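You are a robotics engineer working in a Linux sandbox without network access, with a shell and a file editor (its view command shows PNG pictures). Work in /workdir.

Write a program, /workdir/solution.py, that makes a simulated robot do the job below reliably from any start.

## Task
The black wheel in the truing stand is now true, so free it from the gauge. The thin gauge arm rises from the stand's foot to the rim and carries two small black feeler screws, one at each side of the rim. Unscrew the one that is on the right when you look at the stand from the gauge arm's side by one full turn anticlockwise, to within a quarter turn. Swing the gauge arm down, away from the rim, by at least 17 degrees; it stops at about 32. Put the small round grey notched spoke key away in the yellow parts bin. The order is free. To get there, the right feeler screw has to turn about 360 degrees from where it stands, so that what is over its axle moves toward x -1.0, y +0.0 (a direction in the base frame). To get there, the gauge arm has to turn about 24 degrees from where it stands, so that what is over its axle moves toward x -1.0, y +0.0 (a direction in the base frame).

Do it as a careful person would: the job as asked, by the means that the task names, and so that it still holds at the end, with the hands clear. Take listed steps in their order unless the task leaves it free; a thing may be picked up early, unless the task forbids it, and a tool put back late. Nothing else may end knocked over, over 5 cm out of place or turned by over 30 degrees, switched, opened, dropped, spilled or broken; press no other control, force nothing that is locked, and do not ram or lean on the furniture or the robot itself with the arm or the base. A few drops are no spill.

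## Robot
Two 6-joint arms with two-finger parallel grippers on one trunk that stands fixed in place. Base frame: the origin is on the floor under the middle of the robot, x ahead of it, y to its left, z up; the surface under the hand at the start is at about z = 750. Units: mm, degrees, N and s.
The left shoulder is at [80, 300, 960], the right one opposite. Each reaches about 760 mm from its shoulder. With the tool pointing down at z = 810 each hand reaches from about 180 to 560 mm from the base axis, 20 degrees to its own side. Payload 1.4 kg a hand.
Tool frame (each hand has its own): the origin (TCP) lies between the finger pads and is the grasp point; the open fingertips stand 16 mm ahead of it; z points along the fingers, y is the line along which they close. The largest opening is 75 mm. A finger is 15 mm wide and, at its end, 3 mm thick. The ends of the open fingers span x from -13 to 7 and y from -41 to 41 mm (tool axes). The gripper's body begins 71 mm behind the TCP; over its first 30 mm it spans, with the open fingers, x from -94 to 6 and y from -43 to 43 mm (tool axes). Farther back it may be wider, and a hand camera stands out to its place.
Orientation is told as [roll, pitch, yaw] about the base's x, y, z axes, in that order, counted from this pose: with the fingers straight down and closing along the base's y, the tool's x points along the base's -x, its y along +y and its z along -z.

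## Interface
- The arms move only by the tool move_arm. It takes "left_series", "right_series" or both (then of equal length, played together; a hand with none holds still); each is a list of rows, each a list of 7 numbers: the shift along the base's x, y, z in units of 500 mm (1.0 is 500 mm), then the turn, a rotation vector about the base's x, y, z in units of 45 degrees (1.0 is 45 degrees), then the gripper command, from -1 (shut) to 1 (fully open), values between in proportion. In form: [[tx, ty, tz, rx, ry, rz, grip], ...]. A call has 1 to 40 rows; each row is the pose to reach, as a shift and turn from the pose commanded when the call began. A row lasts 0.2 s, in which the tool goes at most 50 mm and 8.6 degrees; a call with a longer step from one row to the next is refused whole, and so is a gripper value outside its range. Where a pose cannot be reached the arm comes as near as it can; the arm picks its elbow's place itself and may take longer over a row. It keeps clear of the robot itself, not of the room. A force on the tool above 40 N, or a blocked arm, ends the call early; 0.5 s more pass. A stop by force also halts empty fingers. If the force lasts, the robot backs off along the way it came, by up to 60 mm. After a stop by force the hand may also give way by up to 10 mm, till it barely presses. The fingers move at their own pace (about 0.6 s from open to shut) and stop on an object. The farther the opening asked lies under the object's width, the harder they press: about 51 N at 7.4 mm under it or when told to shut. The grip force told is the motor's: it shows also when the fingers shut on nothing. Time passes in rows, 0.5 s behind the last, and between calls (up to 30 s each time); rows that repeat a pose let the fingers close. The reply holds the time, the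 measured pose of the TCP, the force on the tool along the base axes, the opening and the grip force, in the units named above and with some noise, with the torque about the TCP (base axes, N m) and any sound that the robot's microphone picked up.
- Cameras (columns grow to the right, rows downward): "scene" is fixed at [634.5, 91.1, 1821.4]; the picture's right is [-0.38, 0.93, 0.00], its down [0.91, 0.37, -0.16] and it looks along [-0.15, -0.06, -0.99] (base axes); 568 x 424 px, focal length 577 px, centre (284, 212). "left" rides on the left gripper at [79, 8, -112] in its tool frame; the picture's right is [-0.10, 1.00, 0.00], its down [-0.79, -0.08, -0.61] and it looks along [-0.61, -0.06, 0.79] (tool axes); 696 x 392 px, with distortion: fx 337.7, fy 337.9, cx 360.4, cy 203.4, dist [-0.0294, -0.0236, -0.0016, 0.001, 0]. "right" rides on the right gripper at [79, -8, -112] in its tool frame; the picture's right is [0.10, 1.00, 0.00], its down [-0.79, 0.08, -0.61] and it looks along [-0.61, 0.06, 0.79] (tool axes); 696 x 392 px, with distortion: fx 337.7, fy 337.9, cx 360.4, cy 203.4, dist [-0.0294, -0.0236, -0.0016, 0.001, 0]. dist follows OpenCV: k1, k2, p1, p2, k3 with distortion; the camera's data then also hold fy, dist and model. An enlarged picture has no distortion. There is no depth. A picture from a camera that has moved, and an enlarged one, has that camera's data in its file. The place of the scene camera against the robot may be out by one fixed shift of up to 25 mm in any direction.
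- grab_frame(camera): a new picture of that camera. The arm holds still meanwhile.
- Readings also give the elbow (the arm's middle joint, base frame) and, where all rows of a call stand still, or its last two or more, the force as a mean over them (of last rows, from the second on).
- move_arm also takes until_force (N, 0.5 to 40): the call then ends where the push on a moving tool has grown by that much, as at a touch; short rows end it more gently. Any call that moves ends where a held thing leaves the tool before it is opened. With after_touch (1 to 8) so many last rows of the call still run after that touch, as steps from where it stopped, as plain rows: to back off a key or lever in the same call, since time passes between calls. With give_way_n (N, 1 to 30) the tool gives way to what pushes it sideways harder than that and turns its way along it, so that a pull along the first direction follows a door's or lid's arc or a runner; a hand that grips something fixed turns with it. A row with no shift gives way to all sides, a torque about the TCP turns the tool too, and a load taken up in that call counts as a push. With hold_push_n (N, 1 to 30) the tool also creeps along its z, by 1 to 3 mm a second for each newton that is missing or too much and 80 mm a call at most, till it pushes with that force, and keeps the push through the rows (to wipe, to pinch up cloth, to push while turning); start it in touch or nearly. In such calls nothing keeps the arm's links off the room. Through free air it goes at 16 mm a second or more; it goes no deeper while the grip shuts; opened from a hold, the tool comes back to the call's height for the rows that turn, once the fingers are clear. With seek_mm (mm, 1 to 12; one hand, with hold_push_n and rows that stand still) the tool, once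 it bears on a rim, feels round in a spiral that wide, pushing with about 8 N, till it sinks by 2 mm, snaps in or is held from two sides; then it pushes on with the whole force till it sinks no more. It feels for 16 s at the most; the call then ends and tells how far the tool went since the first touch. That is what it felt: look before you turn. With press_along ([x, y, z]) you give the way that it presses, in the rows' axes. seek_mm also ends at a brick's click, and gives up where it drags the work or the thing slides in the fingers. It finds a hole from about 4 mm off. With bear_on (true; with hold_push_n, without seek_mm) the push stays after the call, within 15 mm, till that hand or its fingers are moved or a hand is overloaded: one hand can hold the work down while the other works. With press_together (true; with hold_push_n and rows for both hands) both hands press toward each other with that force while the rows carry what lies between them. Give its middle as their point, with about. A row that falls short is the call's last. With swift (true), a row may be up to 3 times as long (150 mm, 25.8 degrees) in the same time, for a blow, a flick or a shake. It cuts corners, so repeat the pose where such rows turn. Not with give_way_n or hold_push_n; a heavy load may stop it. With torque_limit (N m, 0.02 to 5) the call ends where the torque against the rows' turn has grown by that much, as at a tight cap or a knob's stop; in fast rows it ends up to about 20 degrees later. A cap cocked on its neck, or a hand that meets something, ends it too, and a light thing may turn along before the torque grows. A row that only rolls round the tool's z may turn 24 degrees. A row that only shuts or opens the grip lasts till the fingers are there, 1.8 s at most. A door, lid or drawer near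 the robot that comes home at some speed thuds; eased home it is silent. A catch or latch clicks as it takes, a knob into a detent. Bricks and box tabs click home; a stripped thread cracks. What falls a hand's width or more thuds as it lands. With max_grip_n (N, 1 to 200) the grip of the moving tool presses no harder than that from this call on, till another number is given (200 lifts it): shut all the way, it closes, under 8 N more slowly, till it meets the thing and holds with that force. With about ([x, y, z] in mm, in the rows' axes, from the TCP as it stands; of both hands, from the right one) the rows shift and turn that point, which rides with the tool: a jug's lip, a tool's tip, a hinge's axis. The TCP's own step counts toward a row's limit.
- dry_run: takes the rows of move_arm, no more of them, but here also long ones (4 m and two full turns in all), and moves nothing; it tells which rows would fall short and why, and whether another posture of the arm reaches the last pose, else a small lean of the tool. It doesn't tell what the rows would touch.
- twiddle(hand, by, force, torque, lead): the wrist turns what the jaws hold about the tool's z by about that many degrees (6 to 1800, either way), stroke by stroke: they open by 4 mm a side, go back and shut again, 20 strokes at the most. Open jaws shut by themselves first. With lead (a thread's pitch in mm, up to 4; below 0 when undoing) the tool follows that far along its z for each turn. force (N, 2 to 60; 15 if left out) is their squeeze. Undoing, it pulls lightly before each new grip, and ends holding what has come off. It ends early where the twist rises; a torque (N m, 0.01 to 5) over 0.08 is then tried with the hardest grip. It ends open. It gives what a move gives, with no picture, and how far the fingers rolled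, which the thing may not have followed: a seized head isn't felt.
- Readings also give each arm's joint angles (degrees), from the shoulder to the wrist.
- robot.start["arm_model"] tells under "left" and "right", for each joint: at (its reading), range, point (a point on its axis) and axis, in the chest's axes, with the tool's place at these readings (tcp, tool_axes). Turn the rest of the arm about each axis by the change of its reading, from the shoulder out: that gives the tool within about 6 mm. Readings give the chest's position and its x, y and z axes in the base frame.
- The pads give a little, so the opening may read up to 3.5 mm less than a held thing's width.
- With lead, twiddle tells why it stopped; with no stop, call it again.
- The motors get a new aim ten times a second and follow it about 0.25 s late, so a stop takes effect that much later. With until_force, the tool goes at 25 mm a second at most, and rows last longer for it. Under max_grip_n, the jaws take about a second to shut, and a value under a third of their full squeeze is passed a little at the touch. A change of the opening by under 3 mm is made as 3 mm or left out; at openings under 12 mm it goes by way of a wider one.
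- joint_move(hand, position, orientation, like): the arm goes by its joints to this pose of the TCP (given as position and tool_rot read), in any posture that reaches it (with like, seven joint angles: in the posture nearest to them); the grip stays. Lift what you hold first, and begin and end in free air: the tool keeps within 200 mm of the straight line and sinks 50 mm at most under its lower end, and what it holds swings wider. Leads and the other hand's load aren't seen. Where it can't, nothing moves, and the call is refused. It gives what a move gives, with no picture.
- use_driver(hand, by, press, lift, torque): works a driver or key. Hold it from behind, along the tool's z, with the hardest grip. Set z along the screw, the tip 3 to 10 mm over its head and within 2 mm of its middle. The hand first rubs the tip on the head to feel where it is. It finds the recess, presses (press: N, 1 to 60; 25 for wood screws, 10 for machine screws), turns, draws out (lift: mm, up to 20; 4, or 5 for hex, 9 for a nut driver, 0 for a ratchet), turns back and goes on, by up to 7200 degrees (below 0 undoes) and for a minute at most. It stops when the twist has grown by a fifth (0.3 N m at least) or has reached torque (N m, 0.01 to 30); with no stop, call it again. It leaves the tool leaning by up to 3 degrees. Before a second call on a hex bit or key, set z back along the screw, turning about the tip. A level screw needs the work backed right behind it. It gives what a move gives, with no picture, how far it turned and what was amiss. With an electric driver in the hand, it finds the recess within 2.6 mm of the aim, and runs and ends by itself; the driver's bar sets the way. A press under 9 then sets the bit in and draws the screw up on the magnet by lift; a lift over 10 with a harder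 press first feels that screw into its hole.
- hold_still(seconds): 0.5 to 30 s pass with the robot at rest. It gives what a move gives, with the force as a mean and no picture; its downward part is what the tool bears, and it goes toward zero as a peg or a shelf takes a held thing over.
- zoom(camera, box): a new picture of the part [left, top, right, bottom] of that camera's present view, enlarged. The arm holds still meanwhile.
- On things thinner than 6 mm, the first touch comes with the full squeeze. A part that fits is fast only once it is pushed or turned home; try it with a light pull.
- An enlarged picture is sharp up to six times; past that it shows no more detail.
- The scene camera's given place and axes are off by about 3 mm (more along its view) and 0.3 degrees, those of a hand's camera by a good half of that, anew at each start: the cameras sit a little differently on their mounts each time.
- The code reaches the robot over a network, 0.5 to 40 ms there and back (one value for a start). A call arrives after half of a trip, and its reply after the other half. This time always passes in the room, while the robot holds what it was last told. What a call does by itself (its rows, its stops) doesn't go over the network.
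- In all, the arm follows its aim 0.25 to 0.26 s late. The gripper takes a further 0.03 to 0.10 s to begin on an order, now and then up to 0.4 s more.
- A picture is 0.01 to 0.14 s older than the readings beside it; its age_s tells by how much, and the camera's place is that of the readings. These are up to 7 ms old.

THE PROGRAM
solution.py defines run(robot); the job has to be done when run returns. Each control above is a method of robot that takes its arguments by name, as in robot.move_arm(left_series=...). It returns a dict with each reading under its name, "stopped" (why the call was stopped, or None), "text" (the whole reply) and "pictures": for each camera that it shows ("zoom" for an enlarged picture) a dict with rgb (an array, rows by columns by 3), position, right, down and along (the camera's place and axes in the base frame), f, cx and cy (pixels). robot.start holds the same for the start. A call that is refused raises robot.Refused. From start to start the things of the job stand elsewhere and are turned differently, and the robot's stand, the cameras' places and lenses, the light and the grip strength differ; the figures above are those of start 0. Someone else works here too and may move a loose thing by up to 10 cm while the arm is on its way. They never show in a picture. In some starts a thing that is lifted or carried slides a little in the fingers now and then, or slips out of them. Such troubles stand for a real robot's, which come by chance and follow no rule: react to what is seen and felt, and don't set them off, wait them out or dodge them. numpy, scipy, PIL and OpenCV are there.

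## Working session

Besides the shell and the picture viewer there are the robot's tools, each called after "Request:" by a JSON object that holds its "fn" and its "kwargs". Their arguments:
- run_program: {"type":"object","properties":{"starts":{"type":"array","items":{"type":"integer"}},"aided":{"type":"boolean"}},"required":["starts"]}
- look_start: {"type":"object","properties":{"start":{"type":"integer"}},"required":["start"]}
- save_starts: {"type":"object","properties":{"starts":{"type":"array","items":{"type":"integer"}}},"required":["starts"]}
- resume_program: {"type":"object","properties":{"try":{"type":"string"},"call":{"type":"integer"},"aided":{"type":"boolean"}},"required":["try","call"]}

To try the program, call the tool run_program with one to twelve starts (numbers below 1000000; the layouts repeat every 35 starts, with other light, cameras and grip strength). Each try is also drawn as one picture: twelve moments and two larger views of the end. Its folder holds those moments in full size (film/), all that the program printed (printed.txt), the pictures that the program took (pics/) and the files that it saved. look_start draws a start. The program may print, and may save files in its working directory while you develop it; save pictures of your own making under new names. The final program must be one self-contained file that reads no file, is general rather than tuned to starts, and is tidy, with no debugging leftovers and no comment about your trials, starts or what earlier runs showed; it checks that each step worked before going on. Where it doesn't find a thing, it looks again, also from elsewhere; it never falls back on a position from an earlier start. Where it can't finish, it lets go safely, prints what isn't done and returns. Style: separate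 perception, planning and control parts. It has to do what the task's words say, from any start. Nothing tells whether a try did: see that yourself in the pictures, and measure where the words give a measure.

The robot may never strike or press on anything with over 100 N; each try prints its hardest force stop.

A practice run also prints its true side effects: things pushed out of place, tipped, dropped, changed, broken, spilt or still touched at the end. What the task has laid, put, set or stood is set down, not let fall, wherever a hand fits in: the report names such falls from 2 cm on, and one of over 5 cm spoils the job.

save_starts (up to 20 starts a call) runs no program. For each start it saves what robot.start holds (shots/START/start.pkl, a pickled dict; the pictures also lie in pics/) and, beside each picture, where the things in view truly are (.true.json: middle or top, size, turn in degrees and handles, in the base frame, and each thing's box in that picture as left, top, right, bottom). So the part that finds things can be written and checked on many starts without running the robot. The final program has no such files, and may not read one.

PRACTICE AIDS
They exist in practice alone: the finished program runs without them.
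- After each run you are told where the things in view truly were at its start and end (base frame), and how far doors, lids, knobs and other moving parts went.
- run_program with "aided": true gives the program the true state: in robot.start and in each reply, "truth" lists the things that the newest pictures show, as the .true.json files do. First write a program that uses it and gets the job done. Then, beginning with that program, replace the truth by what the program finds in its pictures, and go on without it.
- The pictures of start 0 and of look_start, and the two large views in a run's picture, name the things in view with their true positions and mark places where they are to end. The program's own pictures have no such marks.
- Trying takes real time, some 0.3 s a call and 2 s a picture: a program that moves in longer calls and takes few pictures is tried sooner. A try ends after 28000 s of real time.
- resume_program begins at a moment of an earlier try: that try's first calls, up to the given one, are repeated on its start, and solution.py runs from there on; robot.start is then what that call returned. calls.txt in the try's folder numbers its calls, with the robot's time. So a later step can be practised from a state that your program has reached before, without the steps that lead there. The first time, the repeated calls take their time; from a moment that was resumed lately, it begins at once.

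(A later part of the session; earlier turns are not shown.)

View /workdir/dev/m_scene_0.png

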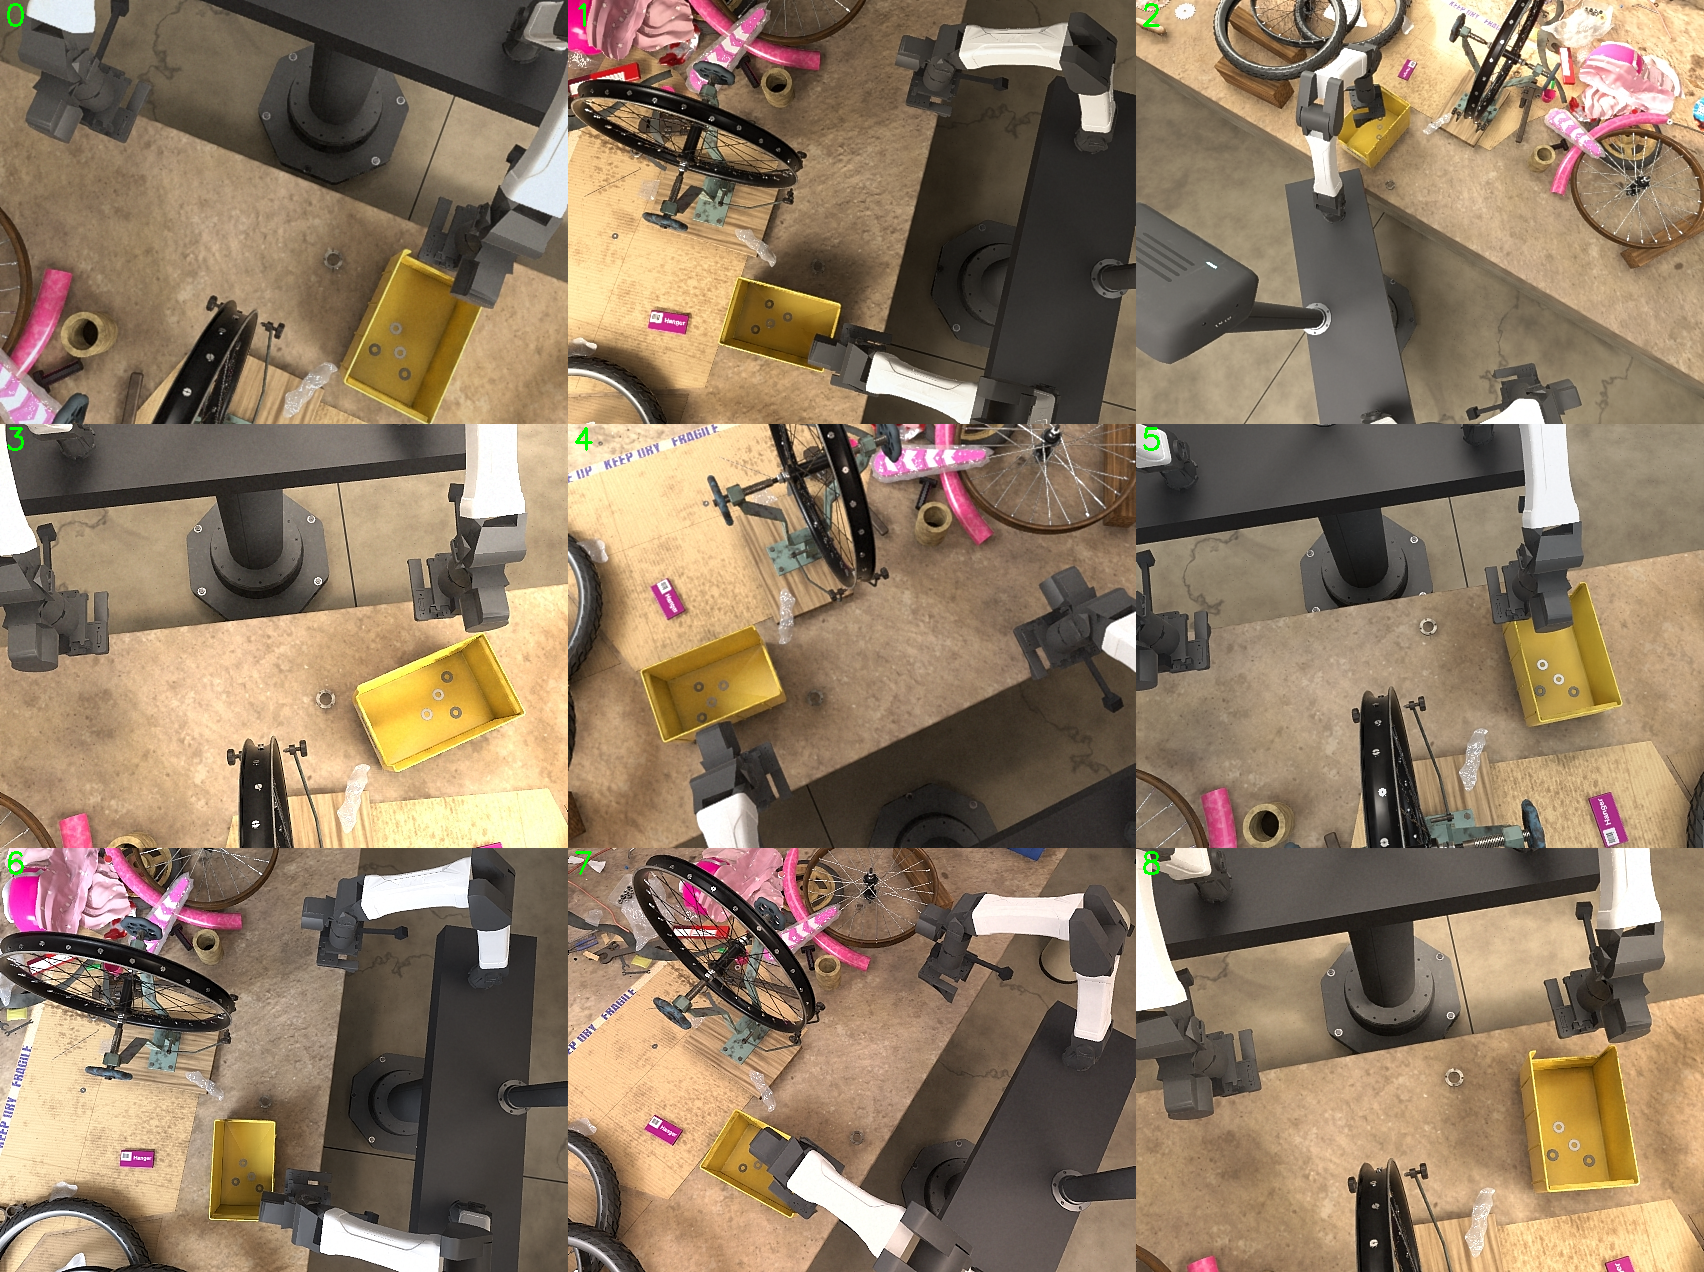

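View /workdir/dev/m_scene_9.png

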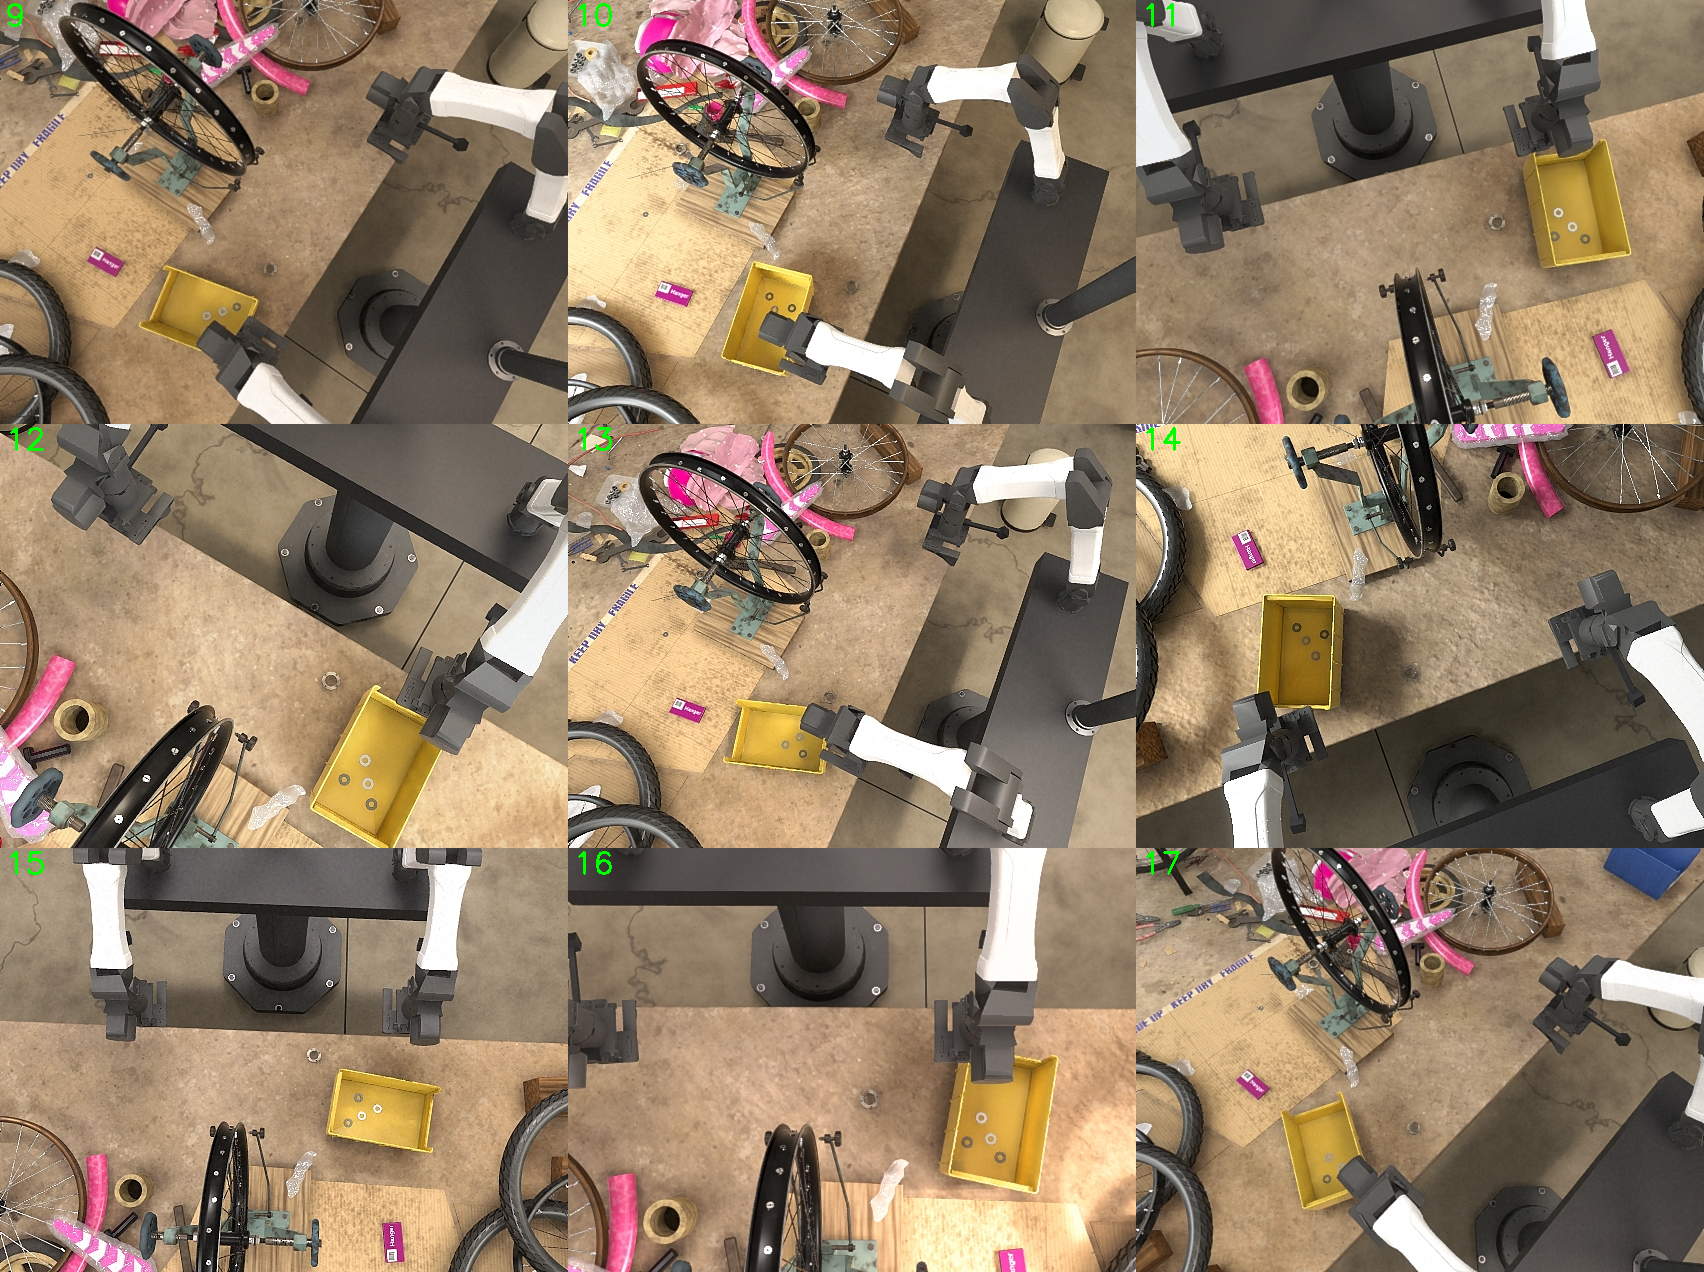

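View /workdir/dev/m_scene_18.png

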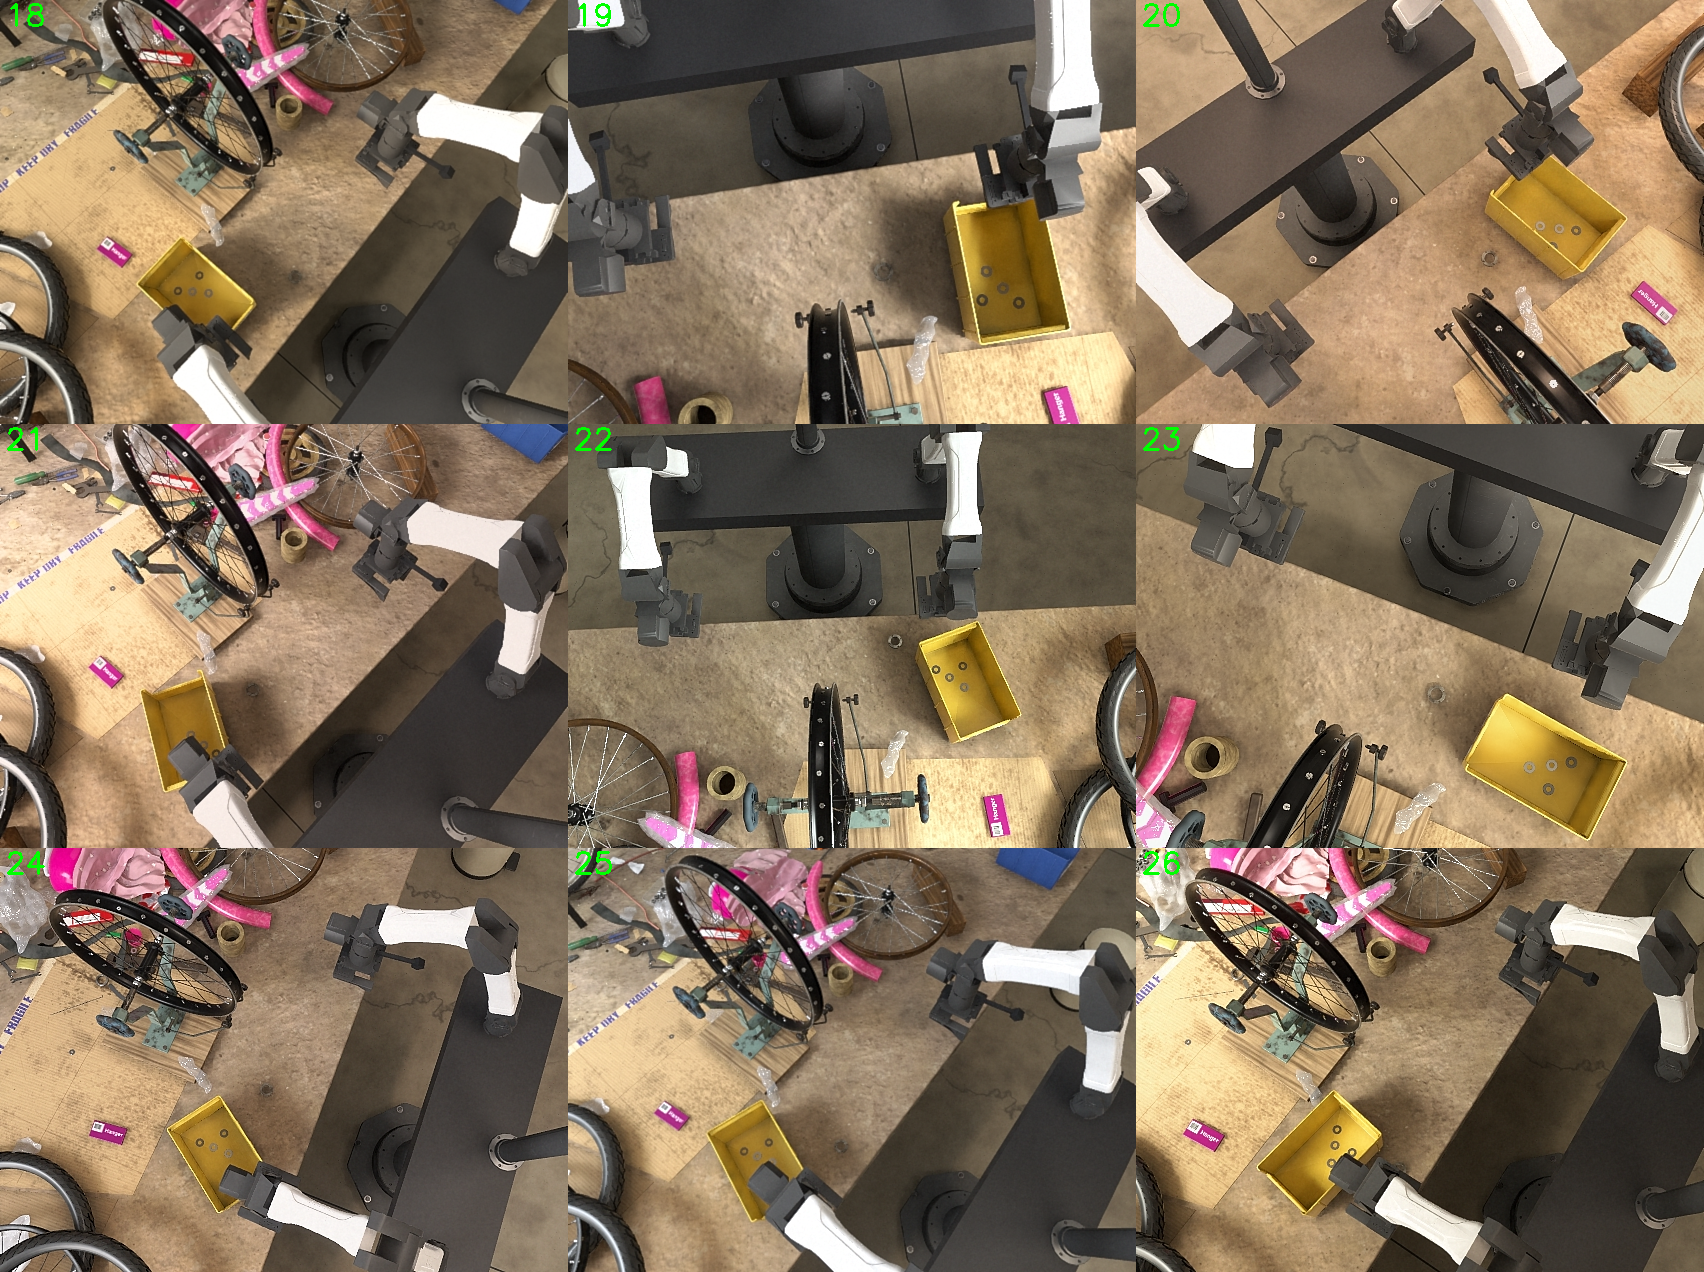

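View /workdir/dev/m_scene_27.png

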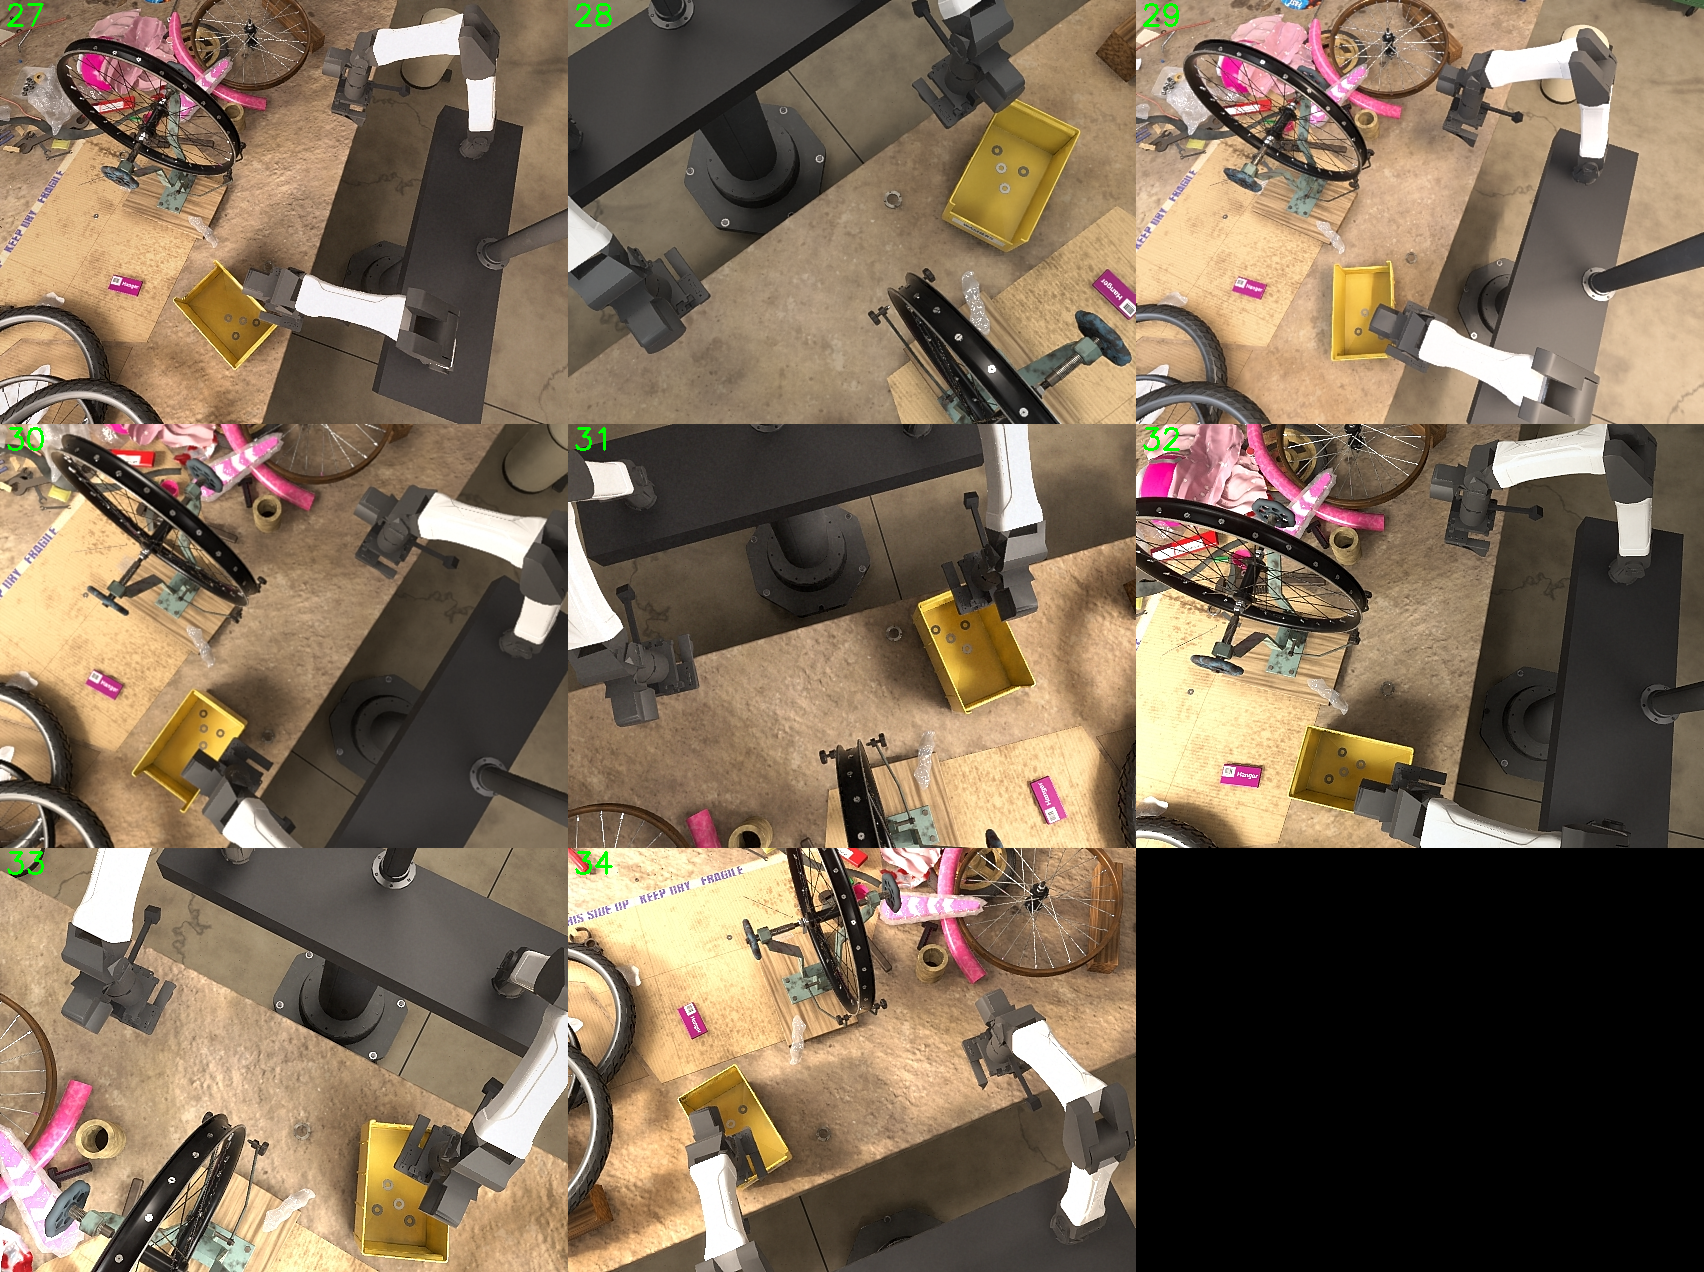

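```bash
cd /workdir; python3 - <<'E'
import json,pickle
for s in [2,21,33]:
    T={}
    for c in ['scene','left','right']:
        for t in json.load(open(f'shots/{s}/pics/000_{c}.true.json'))['things']:
            T.setdefault(t['name'],t)
    print(s)
    for n,t in T.items():
        if n!='axle washer': print('  ',t)
d=pickle.load(open('shots/2/start.pkl','rb'));print(d['text'])
for s in range(35):
    d=pickle.load(open(f'shots/{s}/start.pkl','rb'))
    print(s,[(c,p['f'],p['cx'],p['cy'],p['rgb'].shape[:2]) for c,p in d['pictures'].items()], d['pictures']['left']['dist'])
E
```

```text
2
   {'name': 'right feeler screw', 'centre': [545.0, 394.0, 1020.0], 'handles': [[546.0, 393.0, 1020.0]], 'moves': 'turns', 'axis': [-0.71, 0.7, 0.05], 'pivot': [526.0, 412.0, 1021.0], 'now': -0.0, 'shut_open': [2160.0, -1440.0], 'box': [340, 123, 351, 131]}
   {'name': 'gauge arm', 'centre': [554.0, 488.0, 916.0], 'handles': [[487.0, 452.0, 994.0]], 'moves': 'turns', 'axis': [0.71, -0.7, -0.05], 'pivot': [617.0, 568.0, 840.0], 'now': 0.5, 'shut_open': [0.0, 32.0], 'box': [320, 108, 356, 133]}
   {'name': 'round spoke key', 'centre': [250.0, 393.0, 753.0], 'size': [35.0, 35.0, 7.0], 'yaw': 67.0, 'tilt': 0, 'foot_top_z': [750.0, 757.0], 'box': [249, 180, 259, 190]}
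   {'name': 'yellow parts bin', 'centre': [243.0, 595.0, 813.0], 'size': [150.0, 235.0, 125.0], 'yaw': -51.0, 'tilt': 1, 'foot_top_z': [750.0, 877.0], 'handles': [[155.0, 523.0, 816.0]], 'box': [201, 83, 274, 168]}
   {'name': 'narrow clear bag', 'centre': [472.0, 580.0, 772.0], 'corners': [[524.0, 609.0, 778.0], [413.0, 577.0, 753.0], [429.0, 554.0, 753.0], [531.0, 603.0, 775.0]], 'top_z': 782.0, 'box': [291, 114, 316, 134]}
   {'name': 'left feeler screw', 'centre': [478.0, 460.0, 1025.0], 'handles': [[477.0, 462.0, 1025.0]], 'moves': 'turns', 'axis': [0.71, -0.7, -0.05], 'pivot': [496.0, 442.0, 1024.0], 'now': 0.0, 'shut_open': [2160.0, -1440.0], 'box': [315, 107, 326, 116]}
   {'name': 'purple hanger packet', 'centre': [422.0, 847.0, 758.0], 'size': [90.0, 45.0, 8.0], 'yaw': -129.0, 'tilt': 0, 'foot_top_z': [754.0, 762.0], 'box': [261, 59, 281, 81]}
   {'name': 'left handwheel', 'centre': [541.0, 669.0, 1106.0], 'handles': [[538.0, 672.0, 1106.0]], 'moves': 'turns', 'axis': [0.71, -0.7, -0.05], 'pivot': [597.0, 614.0, 1102.0], 'now': 0.0, 'shut_open': [540.0, -5400.0], 'box': [313, 13, 346, 43]}
   {'name': 'truing stand', 'centre': [641.0, 589.0, 937.0], 'size': [277.0, 281.0, 364.0], 'yaw': -45.0, 'tilt': 1, 'foot_top_z': [753.0, 1121.0], 'box': [295, 26, 408, 148]}
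21
   {'name': 'right feeler screw', 'centre': [564.0, -57.0, 1020.0], 'handles': [[564.0, -59.0, 1020.0]], 'moves': 'turns', 'axis': [0.0, 1.0, 0.05], 'pivot': [564.0, -31.0, 1021.0], 'now': -0.0, 'shut_open': [2160.0, -1440.0], 'box': [268, 154, 280, 167]}
   {'name': 'gauge arm', 'centre': [637.0, 3.0, 916.0], 'handles': [[564.0, 26.0, 994.0]], 'moves': 'turns', 'axis': [0.0, -1.0, -0.05], 'pivot': [738.0, 16.0, 840.0], 'now': 0.5, 'shut_open': [0.0, 32.0], 'box': [195, 160, 274, 194]}
   {'name': 'round spoke key', 'centre': [487.0, 110.0, 753.0], 'size': [35.0, 35.0, 7.0], 'yaw': -35.0, 'tilt': 0, 'foot_top_z': [750.0, 757.0], 'box': [246, 259, 260, 273]}
   {'name': 'yellow parts bin', 'centre': [509.0, 289.0, 812.0], 'size': [150.0, 235.0, 125.0], 'yaw': 65.0, 'tilt': 0, 'foot_top_z': [750.0, 875.0], 'handles': [[612.0, 240.0, 815.0]], 'box': [140, 246, 229, 368]}
   {'name': 'thick cardboard core', 'centre': [699.0, -260.0, 787.0], 'size': [74.0, 70.0, 75.0], 'yaw': -90.0, 'tilt': 0, 'foot_top_z': [750.0, 825.0], 'box': [281, 103, 307, 140]}
   {'name': 'spoke nipple', 'centre': [563.0, -615.0, 819.0], 'moves': 'turns', 'axis': [0.98, 0.21, 0.02], 'pivot': [561.0, -615.0, 819.0], 'now': 0.0, 'shut_open': [720.0, -900.0]}
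   {'name': 'left feeler screw', 'centre': [563.0, 37.0, 1025.0], 'handles': [[563.0, 39.0, 1025.0]], 'moves': 'turns', 'axis': [0.0, -1.0, -0.05], 'pivot': [563.0, 12.0, 1024.0], 'now': 0.0, 'shut_open': [2160.0, -1440.0], 'box': [237, 180, 251, 194]}
   {'name': 'narrow clear bag', 'centre': [644.0, 126.0, 772.0], 'corners': [[701.0, 110.0, 778.0], [600.0, 166.0, 753.0], [594.0, 139.0, 753.0], [702.0, 101.0, 775.0]], 'top_z': 782.0, 'box': [198, 207, 216, 250]}
   {'name': 'black seat pin', 'centre': [788.0, -288.0, 760.0], 'size': [81.0, 44.0, 21.0], 'yaw': 136.0, 'tilt': 0, 'foot_top_z': [750.0, 771.0], 'box': [272, 90, 286, 116]}
   {'name': 'right handwheel', 'centre': [757.0, -151.0, 1092.0], 'handles': [[757.0, -154.0, 1092.0]], 'moves': 'turns', 'axis': [0.0, 1.0, 0.05], 'pivot': [756.0, -88.0, 1095.0], 'now': -0.0, 'shut_open': [2160.0, -3240.0], 'box': [228, 39, 257, 76]}
33
   {'name': 'right feeler screw', 'centre': [564.0, -57.0, 1020.0], 'handles': [[564.0, -59.0, 1020.0]], 'moves': 'turns', 'axis': [0.0, 1.0, 0.05], 'pivot': [564.0, -31.0, 1021.0], 'now': -0.0, 'shut_open': [2160.0, -1440.0], 'box': [202, 263, 213, 275]}
   {'name': 'gauge arm', 'centre': [637.0, 3.0, 916.0], 'handles': [[564.0, 26.0, 994.0]], 'moves': 'turns', 'axis': [0.0, -1.0, -0.05], 'pivot': [738.0, 16.0, 840.0], 'now': 0.5, 'shut_open': [0.0, 32.0], 'box': [186, 291, 260, 398]}
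   {'name': 'round spoke key', 'centre': [498.0, 80.0, 753.0], 'size': [35.0, 35.0, 7.0], 'yaw': -133.0, 'tilt': 0, 'foot_top_z': [750.0, 757.0], 'box': [293, 274, 310, 292]}
   {'name': 'yellow parts bin', 'centre': [507.0, 292.0, 812.0], 'size': [150.0, 235.0, 125.0], 'yaw': -67.0, 'tilt': 0, 'foot_top_z': [750.0, 875.0], 'handles': [[401.0, 248.0, 815.0]], 'box': [353, 271, 451, 415]}
   {'name': 'thick cardboard core', 'centre': [699.0, -260.0, 787.0], 'size': [74.0, 70.0, 75.0], 'yaw': -90.0, 'tilt': 0, 'foot_top_z': [750.0, 825.0], 'box': [75, 271, 126, 311]}
   {'name': 'narrow clear bag', 'centre': [644.0, 126.0, 772.0], 'corners': [[701.0, 111.0, 778.0], [600.0, 166.0, 753.0], [594.0, 138.0, 753.0], [702.0, 101.0, 775.0]], 'top_z': 782.0, 'box': [262, 341, 314, 384]}
   {'name': 'spoke nipple', 'centre': [559.0, -571.0, 818.0], 'moves': 'turns', 'axis': [1.0, -0.01, 0.04], 'pivot': [557.0, -571.0, 818.0], 'now': 0.0, 'shut_open': [720.0, -900.0]}
   {'name': 'left feeler screw', 'centre': [563.0, 37.0, 1025.0], 'handles': [[563.0, 39.0, 1025.0]], 'moves': 'turns', 'axis': [0.0, -1.0, -0.05], 'pivot': [563.0, 12.0, 1024.0], 'now': 0.0, 'shut_open': [2160.0, -1440.0], 'box': [249, 292, 269, 308]}
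   {'name': 'black seat pin', 'centre': [788.0, -288.0, 760.0], 'size': [81.0, 44.0, 21.0], 'yaw': 136.0, 'tilt': 0, 'foot_top_z': [750.0, 771.0], 'box': [47, 314, 93, 342]}
t: 0.0
left_position: [181.8, 618.6, 898.5]
left_tool_rot: [0.0, 1.3, 0.9]
left_wrist_force: [0.8, -1.1, 1.0]
left_ft_torque: [0.2, 0.05, -0.04]
left_width: 75.0
left_grasp_force: 0.1
left_joint angles: [-62.0, 22.1, 0.0, 97.0, 61.5, 91.2, -61.1]
left_elbow: [116.0, 405.0, 1205.0]
right_position: [396.8, -302.4, 884.5]
right_tool_rot: [-0.3, 0.0, 0.2]
right_wrist_force: [0.0, 0.2, -0.4]
right_ft_torque: [0.0, -0.02, -0.02]
right_width: 75.0
right_grasp_force: 0.1
right_joint angles: [-0.2, 26.8, 0.0, 93.3, 60.0, 90.3, -0.4]
right_elbow: [199.2, -299.9, 1196.0]
chest position: [-0.1, 0.1, 959.9]
chest axes: [[1.0, 0.0, 0.0], [0.0, 1.0, 0.0001], [0.0, -0.0001, 1.0]]
0 [('scene', 576.9, 284.0, 212.0, (424, 568)), ('right', 337.7, 360.4, 203.4, (392, 696)), ('left', 337.7, 360.4, 203.4, (392, 696))] [-0.0294 -0.0236 -0.0016  0.001   0.    ]
1 [('scene', 582.5, 284.0, 212.0, (424, 568)), ('right', 337.7, 360.4, 203.4, (392, 696)), ('left', 337.7, 360.4, 203.4, (392, 696))] [-0.0294 -0.0236 -0.0016  0.001   0.    ]
2 [('scene', 354.0, 284.0, 212.0, (424, 568)), ('right', 337.7, 360.4, 203.4, (392, 696)), ('left', 337.7, 360.4, 203.4, (392, 696))] [-0.0294 -0.0236 -0.0016  0.001   0.    ]
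3 [('scene', 582.5, 284.0, 212.0, (424, 568)), ('right', 337.7, 360.4, 203.4, (392, 696)), ('left', 337.7, 360.4, 203.4, (392, 696))] [-0.0294 -0.0236 -0.0016  0.001   0.    ]
4 [('scene', 501.7, 284.0, 212.0, (424, 568)), ('right', 337.7, 360.4, 203.4, (392, 696)), ('left', 337.7, 360.4, 203.4, (392, 696))] [-0.0294 -0.0236 -0.0016  0.001   0.    ]
5 [('scene', 534.0, 284.0, 212.0, (424, 568)), ('right', 337.7, 360.4, 203.4, (392, 696)), ('left', 337.7, 360.4, 203.4, (392, 696))] [-0.0294 -0.0236 -0.0016  0.001   0.    ]
6 [('scene', 383.9, 284.0, 212.0, (424, 568)), ('right', 337.7, 360.4, 203.4, (392, 696)), ('left', 337.7, 360.4, 203.4, (392, 696))] [-0.0294 -0.0236 -0.0016  0.001   0.    ]
7 [('scene', 393.3, 284.0, 212.0, (424, 568)), ('right', 337.7, 360.4, 203.4, (392, 696)), ('left', 337.7, 360.4, 203.4, (392, 696))] [-0.0294 -0.0236 -0.0016  0.001   0.    ]
8 [('scene', 559.9, 284.0, 212.0, (424, 568)), ('right', 337.7, 360.4, 203.4, (392, 696)), ('left', 337.7, 360.4, 203.4, (392, 696))] [-0.0294 -0.0236 -0.0016  0.001   0.    ]
9 [('scene', 398.4, 284.0, 212.0, (424, 568)), ('right', 337.7, 360.4, 203.4, (392, 696)), ('left', 337.7, 360.4, 203.4, (392, 696))] [-0.0294 -0.0236 -0.0016  0.001   0.    ]
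10 [('scene', 525.1, 284.0, 212.0, (424, 568)), ('right', 337.7, 360.4, 203.4, (392, 696)), ('left', 337.7, 360.4, 203.4, (392, 696))] [-0.0294 -0.0236 -0.0016  0.001   0.    ]
11 [('scene', 496.4, 284.0, 212.0, (424, 568)), ('right', 337.7, 360.4, 203.4, (392, 696)), ('left', 337.7, 360.4, 203.4, (392, 696))] [-0.0294 -0.0236 -0.0016  0.001   0.    ]
12 [('scene', 540.6, 284.0, 212.0, (424, 568)), ('right', 337.7, 360.4, 203.4, (392, 696)), ('left', 337.7, 360.4, 203.4, (392, 696))] [-0.0294 -0.0236 -0.0016  0.001   0.    ]
13 [('scene', 379.0, 284.0, 212.0, (424, 568)), ('right', 337.7, 360.4, 203.4, (392, 696)), ('left', 337.7, 360.4, 203.4, (392, 696))] [-0.0294 -0.0236 -0.0016  0.001   0.    ]
14 [('scene', 460.5, 284.0, 212.0, (424, 568)), ('right', 337.7, 360.4, 203.4, (392, 696)), ('left', 337.7, 360.4, 203.4, (392, 696))] [-0.0294 -0.0236 -0.0016  0.001   0.    ]
15 [('scene', 582.5, 284.0, 212.0, (424, 568)), ('right', 337.7, 360.4, 203.4, (392, 696)), ('left', 337.7, 360.4, 203.4, (392, 696))] [-0.0294 -0.0236 -0.0016  0.001   0.    ]
16 [('scene', 573.7, 284.0, 212.0, (424, 568)), ('right', 337.7, 360.4, 203.4, (392, 696)), ('left', 337.7, 360.4, 203.4, (392, 696))] [-0.0294 -0.0236 -0.0016  0.001   0.    ]
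17 [('scene', 395.0, 284.0, 212.0, (424, 568)), ('right', 337.7, 360.4, 203.4, (392, 696)), ('left', 337.7, 360.4, 203.4, (392, 696))] [-0.0294 -0.0236 -0.0016  0.001   0.    ]
18 [('scene', 381.1, 284.0, 212.0, (424, 568)), ('right', 337.7, 360.4, 203.4, (392, 696)), ('left', 337.7, 360.4, 203.4, (392, 696))] [-0.0294 -0.0236 -0.0016  0.001   0.    ]
19 [('scene', 560.7, 284.0, 212.0, (424, 568)), ('right', 337.7, 360.4, 203.4, (392, 696)), ('left', 337.7, 360.4, 203.4, (392, 696))] [-0.0294 -0.0236 -0.0016  0.001   0.    ]
20 [('scene', 479.4, 284.0, 212.0, (424, 568)), ('right', 337.7, 360.4, 203.4, (392, 696)), ('left', 337.7, 360.4, 203.4, (392, 696))] [-0.0294 -0.0236 -0.0016  0.001   0.    ]
21 [('scene', 398.9, 284.0, 212.0, (424, 568)), ('right', 337.7, 360.4, 203.4, (392, 696)), ('left', 337.7, 360.4, 203.4, (392, 696))] [-0.0294 -0.0236 -0.0016  0.001   0.    ]
22 [('scene', 582.5, 284.0, 212.0, (424, 568)), ('right', 337.7, 360.4, 203.4, (392, 696)), ('left', 337.7, 360.4, 203.4, (392, 696))] [-0.0294 -0.0236 -0.0016  0.001   0.    ]
23 [('scene', 567.3, 284.0, 212.0, (424, 568)), ('right', 337.7, 360.4, 203.4, (392, 696)), ('left', 337.7, 360.4, 203.4, (392, 696))] [-0.0294 -0.0236 -0.0016  0.001   0.    ]
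24 [('scene', 528.5, 284.0, 212.0, (424, 568)), ('right', 337.7, 360.4, 203.4, (392, 696)), ('left', 337.7, 360.4, 203.4, (392, 696))] [-0.0294 -0.0236 -0.0016  0.001   0.    ]
25 [('scene', 384.9, 284.0, 212.0, (424, 568)), ('right', 337.7, 360.4, 203.4, (392, 696)), ('left', 337.7, 360.4, 203.4, (392, 696))] [-0.0294 -0.0236 -0.0016  0.001   0.    ]
26 [('scene', 582.5, 284.0, 212.0, (424, 568)), ('right', 337.7, 360.4, 203.4, (392, 696)), ('left', 337.7, 360.4, 203.4, (392, 696))] [-0.0294 -0.0236 -0.0016  0.001   0.    ]
27 [('scene', 360.1, 284.0, 212.0, (424, 568)), ('right', 337.7, 360.4, 203.4, (392, 696)), ('left', 337.7, 360.4, 203.4, (392, 696))] [-0.0294 -0.0236 -0.0016  0.001   0.    ]
28 [('scene', 563.8, 284.0, 212.0, (424, 568)), ('right', 337.7, 360.4, 203.4, (392, 696)), ('left', 337.7, 360.4, 203.4, (392, 696))] [-0.0294 -0.0236 -0.0016  0.001   0.    ]
29 [('scene', 351.1, 284.0, 212.0, (424, 568)), ('right', 337.7, 360.4, 203.4, (392, 696)), ('left', 337.7, 360.4, 203.4, (392, 696))] [-0.0294 -0.0236 -0.0016  0.001   0.    ]
30 [('scene', 413.1, 284.0, 212.0, (424, 568)), ('right', 337.7, 360.4, 203.4, (392, 696)), ('left', 337.7, 360.4, 203.4, (392, 696))] [-0.0294 -0.0236 -0.0016  0.001   0.    ]
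31 [('scene', 476.5, 284.0, 212.0, (424, 568)), ('right', 337.7, 360.4, 203.4, (392, 696)), ('left', 337.7, 360.4, 203.4, (392, 696))] [-0.0294 -0.0236 -0.0016  0.001   0.    ]
32 [('scene', 416.1, 284.0, 212.0, (424, 568)), ('right', 337.7, 360.4, 203.4, (392, 696)), ('left', 337.7, 360.4, 203.4, (392, 696))] [-0.0294 -0.0236 -0.0016  0.001   0.    ]
33 [('scene', 516.1, 284.0, 212.0, (424, 568)), ('right', 337.7, 360.4, 203.4, (392, 696)), ('left', 337.7, 360.4, 203.4, (392, 696))] [-0.0294 -0.0236 -0.0016  0.001   0.    ]
34 [('scene', 582.5, 284.0, 212.0, (424, 568)), ('right', 337.7, 360.4, 203.4, (392, 696)), ('left', 337.7, 360.4, 203.4, (392, 696))] [-0.0294 -0.0236 -0.0016  0.001   0.    ]
```

```bash
cd /workdir; cat > dev/kin0.py <<'E'
import pickle,numpy as np
from scipy.spatial.transform import Rotation as Ro
np.set_printoptions(precision=2,suppress=True,linewidth=150)
def fk(m,q,frames=False):
    R=np.eye(3);t=np.zeros(3);F=[]
    for a,p,q0,qi in zip(m['axis'],m['point'],m['at'],q):
        a=np.array(a,float);p=np.array(p,float)
        F.append((R@p+t,R@a))
        if np.linalg.norm(a)<.5: continue
        Ri=Ro.from_rotvec(a/np.linalg.norm(a)*np.radians(qi-q0)).as_matrix()
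        t=R@(p-Ri@p)+t;R=R@Ri
    T=R@np.array(m['tcp'])+t; A=R@np.array(m['tool_axes']).T
    return (T,A,F) if frames else (T,A)
for s in [0,2,21]:
    d=pickle.load(open(f'shots/{s}/start.pkl','rb'))
    for h in ['left','right']:
        m=d['arm_model'][h]
        T,A,F=fk(m,[0,90,0,0,0,90,0],True)
        print(s,h,T,A.T.ravel())
        for p,a in F: print('    ',p,a)
E
python3 dev/kin0.py | head -50; python3 -c "import cv2,scipy,numpy;print(cv2.__version__,scipy.__version__,numpy.__version__)"; pip list 2>/dev/null
```

```text
0 left [829.26 300.03  16.1 ] [ 0.  0. -1. -0.  1. -0.  1.  0.  0.]
     [ 60.  300.  -40.9] [ 0.  0. -1.]
     [ 80. 300.   0.] [-0.  1.  0.]
     [ 80. 300.   0.] [0. 0. 0.]
     [343.99 299.99   0.03] [-0.  1. -0.]
     [588.99 300.02  60.05] [-0.  1. -0.]
     [663.01 300.01  99.61] [-0. -0.  1.]
     [698.29 300.09  60.1 ] [-1. -0. -0.]
0 right [ 829.23 -300.     15.91] [-0. -0. -1. -0.  1. -0.  1.  0. -0.]
     [  60.  -300.   -40.9] [0. 0. 1.]
     [  80.   -299.96    0.  ] [0. 1. 0.]
     [  80.   -299.96    0.  ] [0. 0. 0.]
     [ 343.99 -300.01   -0.05] [ 0.  1. -0.]
     [ 588.94 -300.     59.95] [ 0.  1. -0.]
     [ 663.02 -300.02   99.5 ] [-0.  0. -1.]
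     [ 698.24 -300.03   59.93] [ 1.  0. -0.]
2 left [829.31 300.02  15.95] [-0. -0. -1. -0.  1. -0.  1.  0. -0.]
     [ 60.  300.1 -40.9] [ 0. -0. -1.]
     [ 80.04 300.11   0.  ] [ 0.  1. -0.]
     [ 80.04 300.11   0.  ] [0. 0. 0.]
     [344.   300.06   0.02] [ 0.  1. -0.]
     [589.03 300.09  60.03] [ 0.  1. -0.]
     [663.09 300.13  99.49] [0. 0. 1.]
     [698.34 300.06  60.01] [-1. -0.  0.]
2 right [ 829.4  -299.92   16.02] [-0. -0. -1.  0.  1. -0.  1. -0. -0.]
     [  60.  -299.9  -40.9] [0. 0. 1.]
     [  80.   -299.83   -0.  ] [ 0.  1. -0.]
     [  80.   -299.83   -0.  ] [0. 0. 0.]
     [ 344.04 -299.82    0.05] [ 0.  1. -0.]
     [ 589.07 -299.92   60.05] [ 0.  1. -0.]
     [ 663.04 -299.86   99.5 ] [-0. -0. -1.]
     [ 698.37 -299.93   60.02] [ 1. -0. -0.]
21 left [829.21 300.01  15.97] [ 0.  0. -1.  0.  1.  0.  1. -0.  0.]
     [ 60.  300.  -40.9] [ 0.  0. -1.]
     [ 80.   300.01   0.  ] [-0.  1.  0.]
     [ 80.   300.01   0.  ] [0. 0. 0.]
     [344.01 299.96  -0.01] [-0.  1.  0.]
     [588.96 300.    59.95] [-0.  1.  0.]
     [662.91 300.02  99.48] [-0. -0.  1.]
     [698.27 300.05  59.95] [-1.  0. -0.]
21 right [ 829.26 -300.03   16.11] [ 0. -0. -1.  0.  1.  0.  1. -0.  0.]
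     [  60.  -300.   -40.9] [0. 0. 1.]
     [  80.   -300.02    0.  ] [0. 1. 0.]
     [  80.   -300.02    0.  ] [0. 0. 0.]
     [ 343.99 -299.96   -0.  ] [ 0.  1. -0.]
     [ 588.96 -299.98   60.03] [ 0.  1. -0.]
     [ 662.94 -300.03   99.59] [-0.  0. -1.]
     [ 698.26 -300.03   60.02] [ 1. -0.  0.]
4.12.0 1.16.1 2.3.5
```

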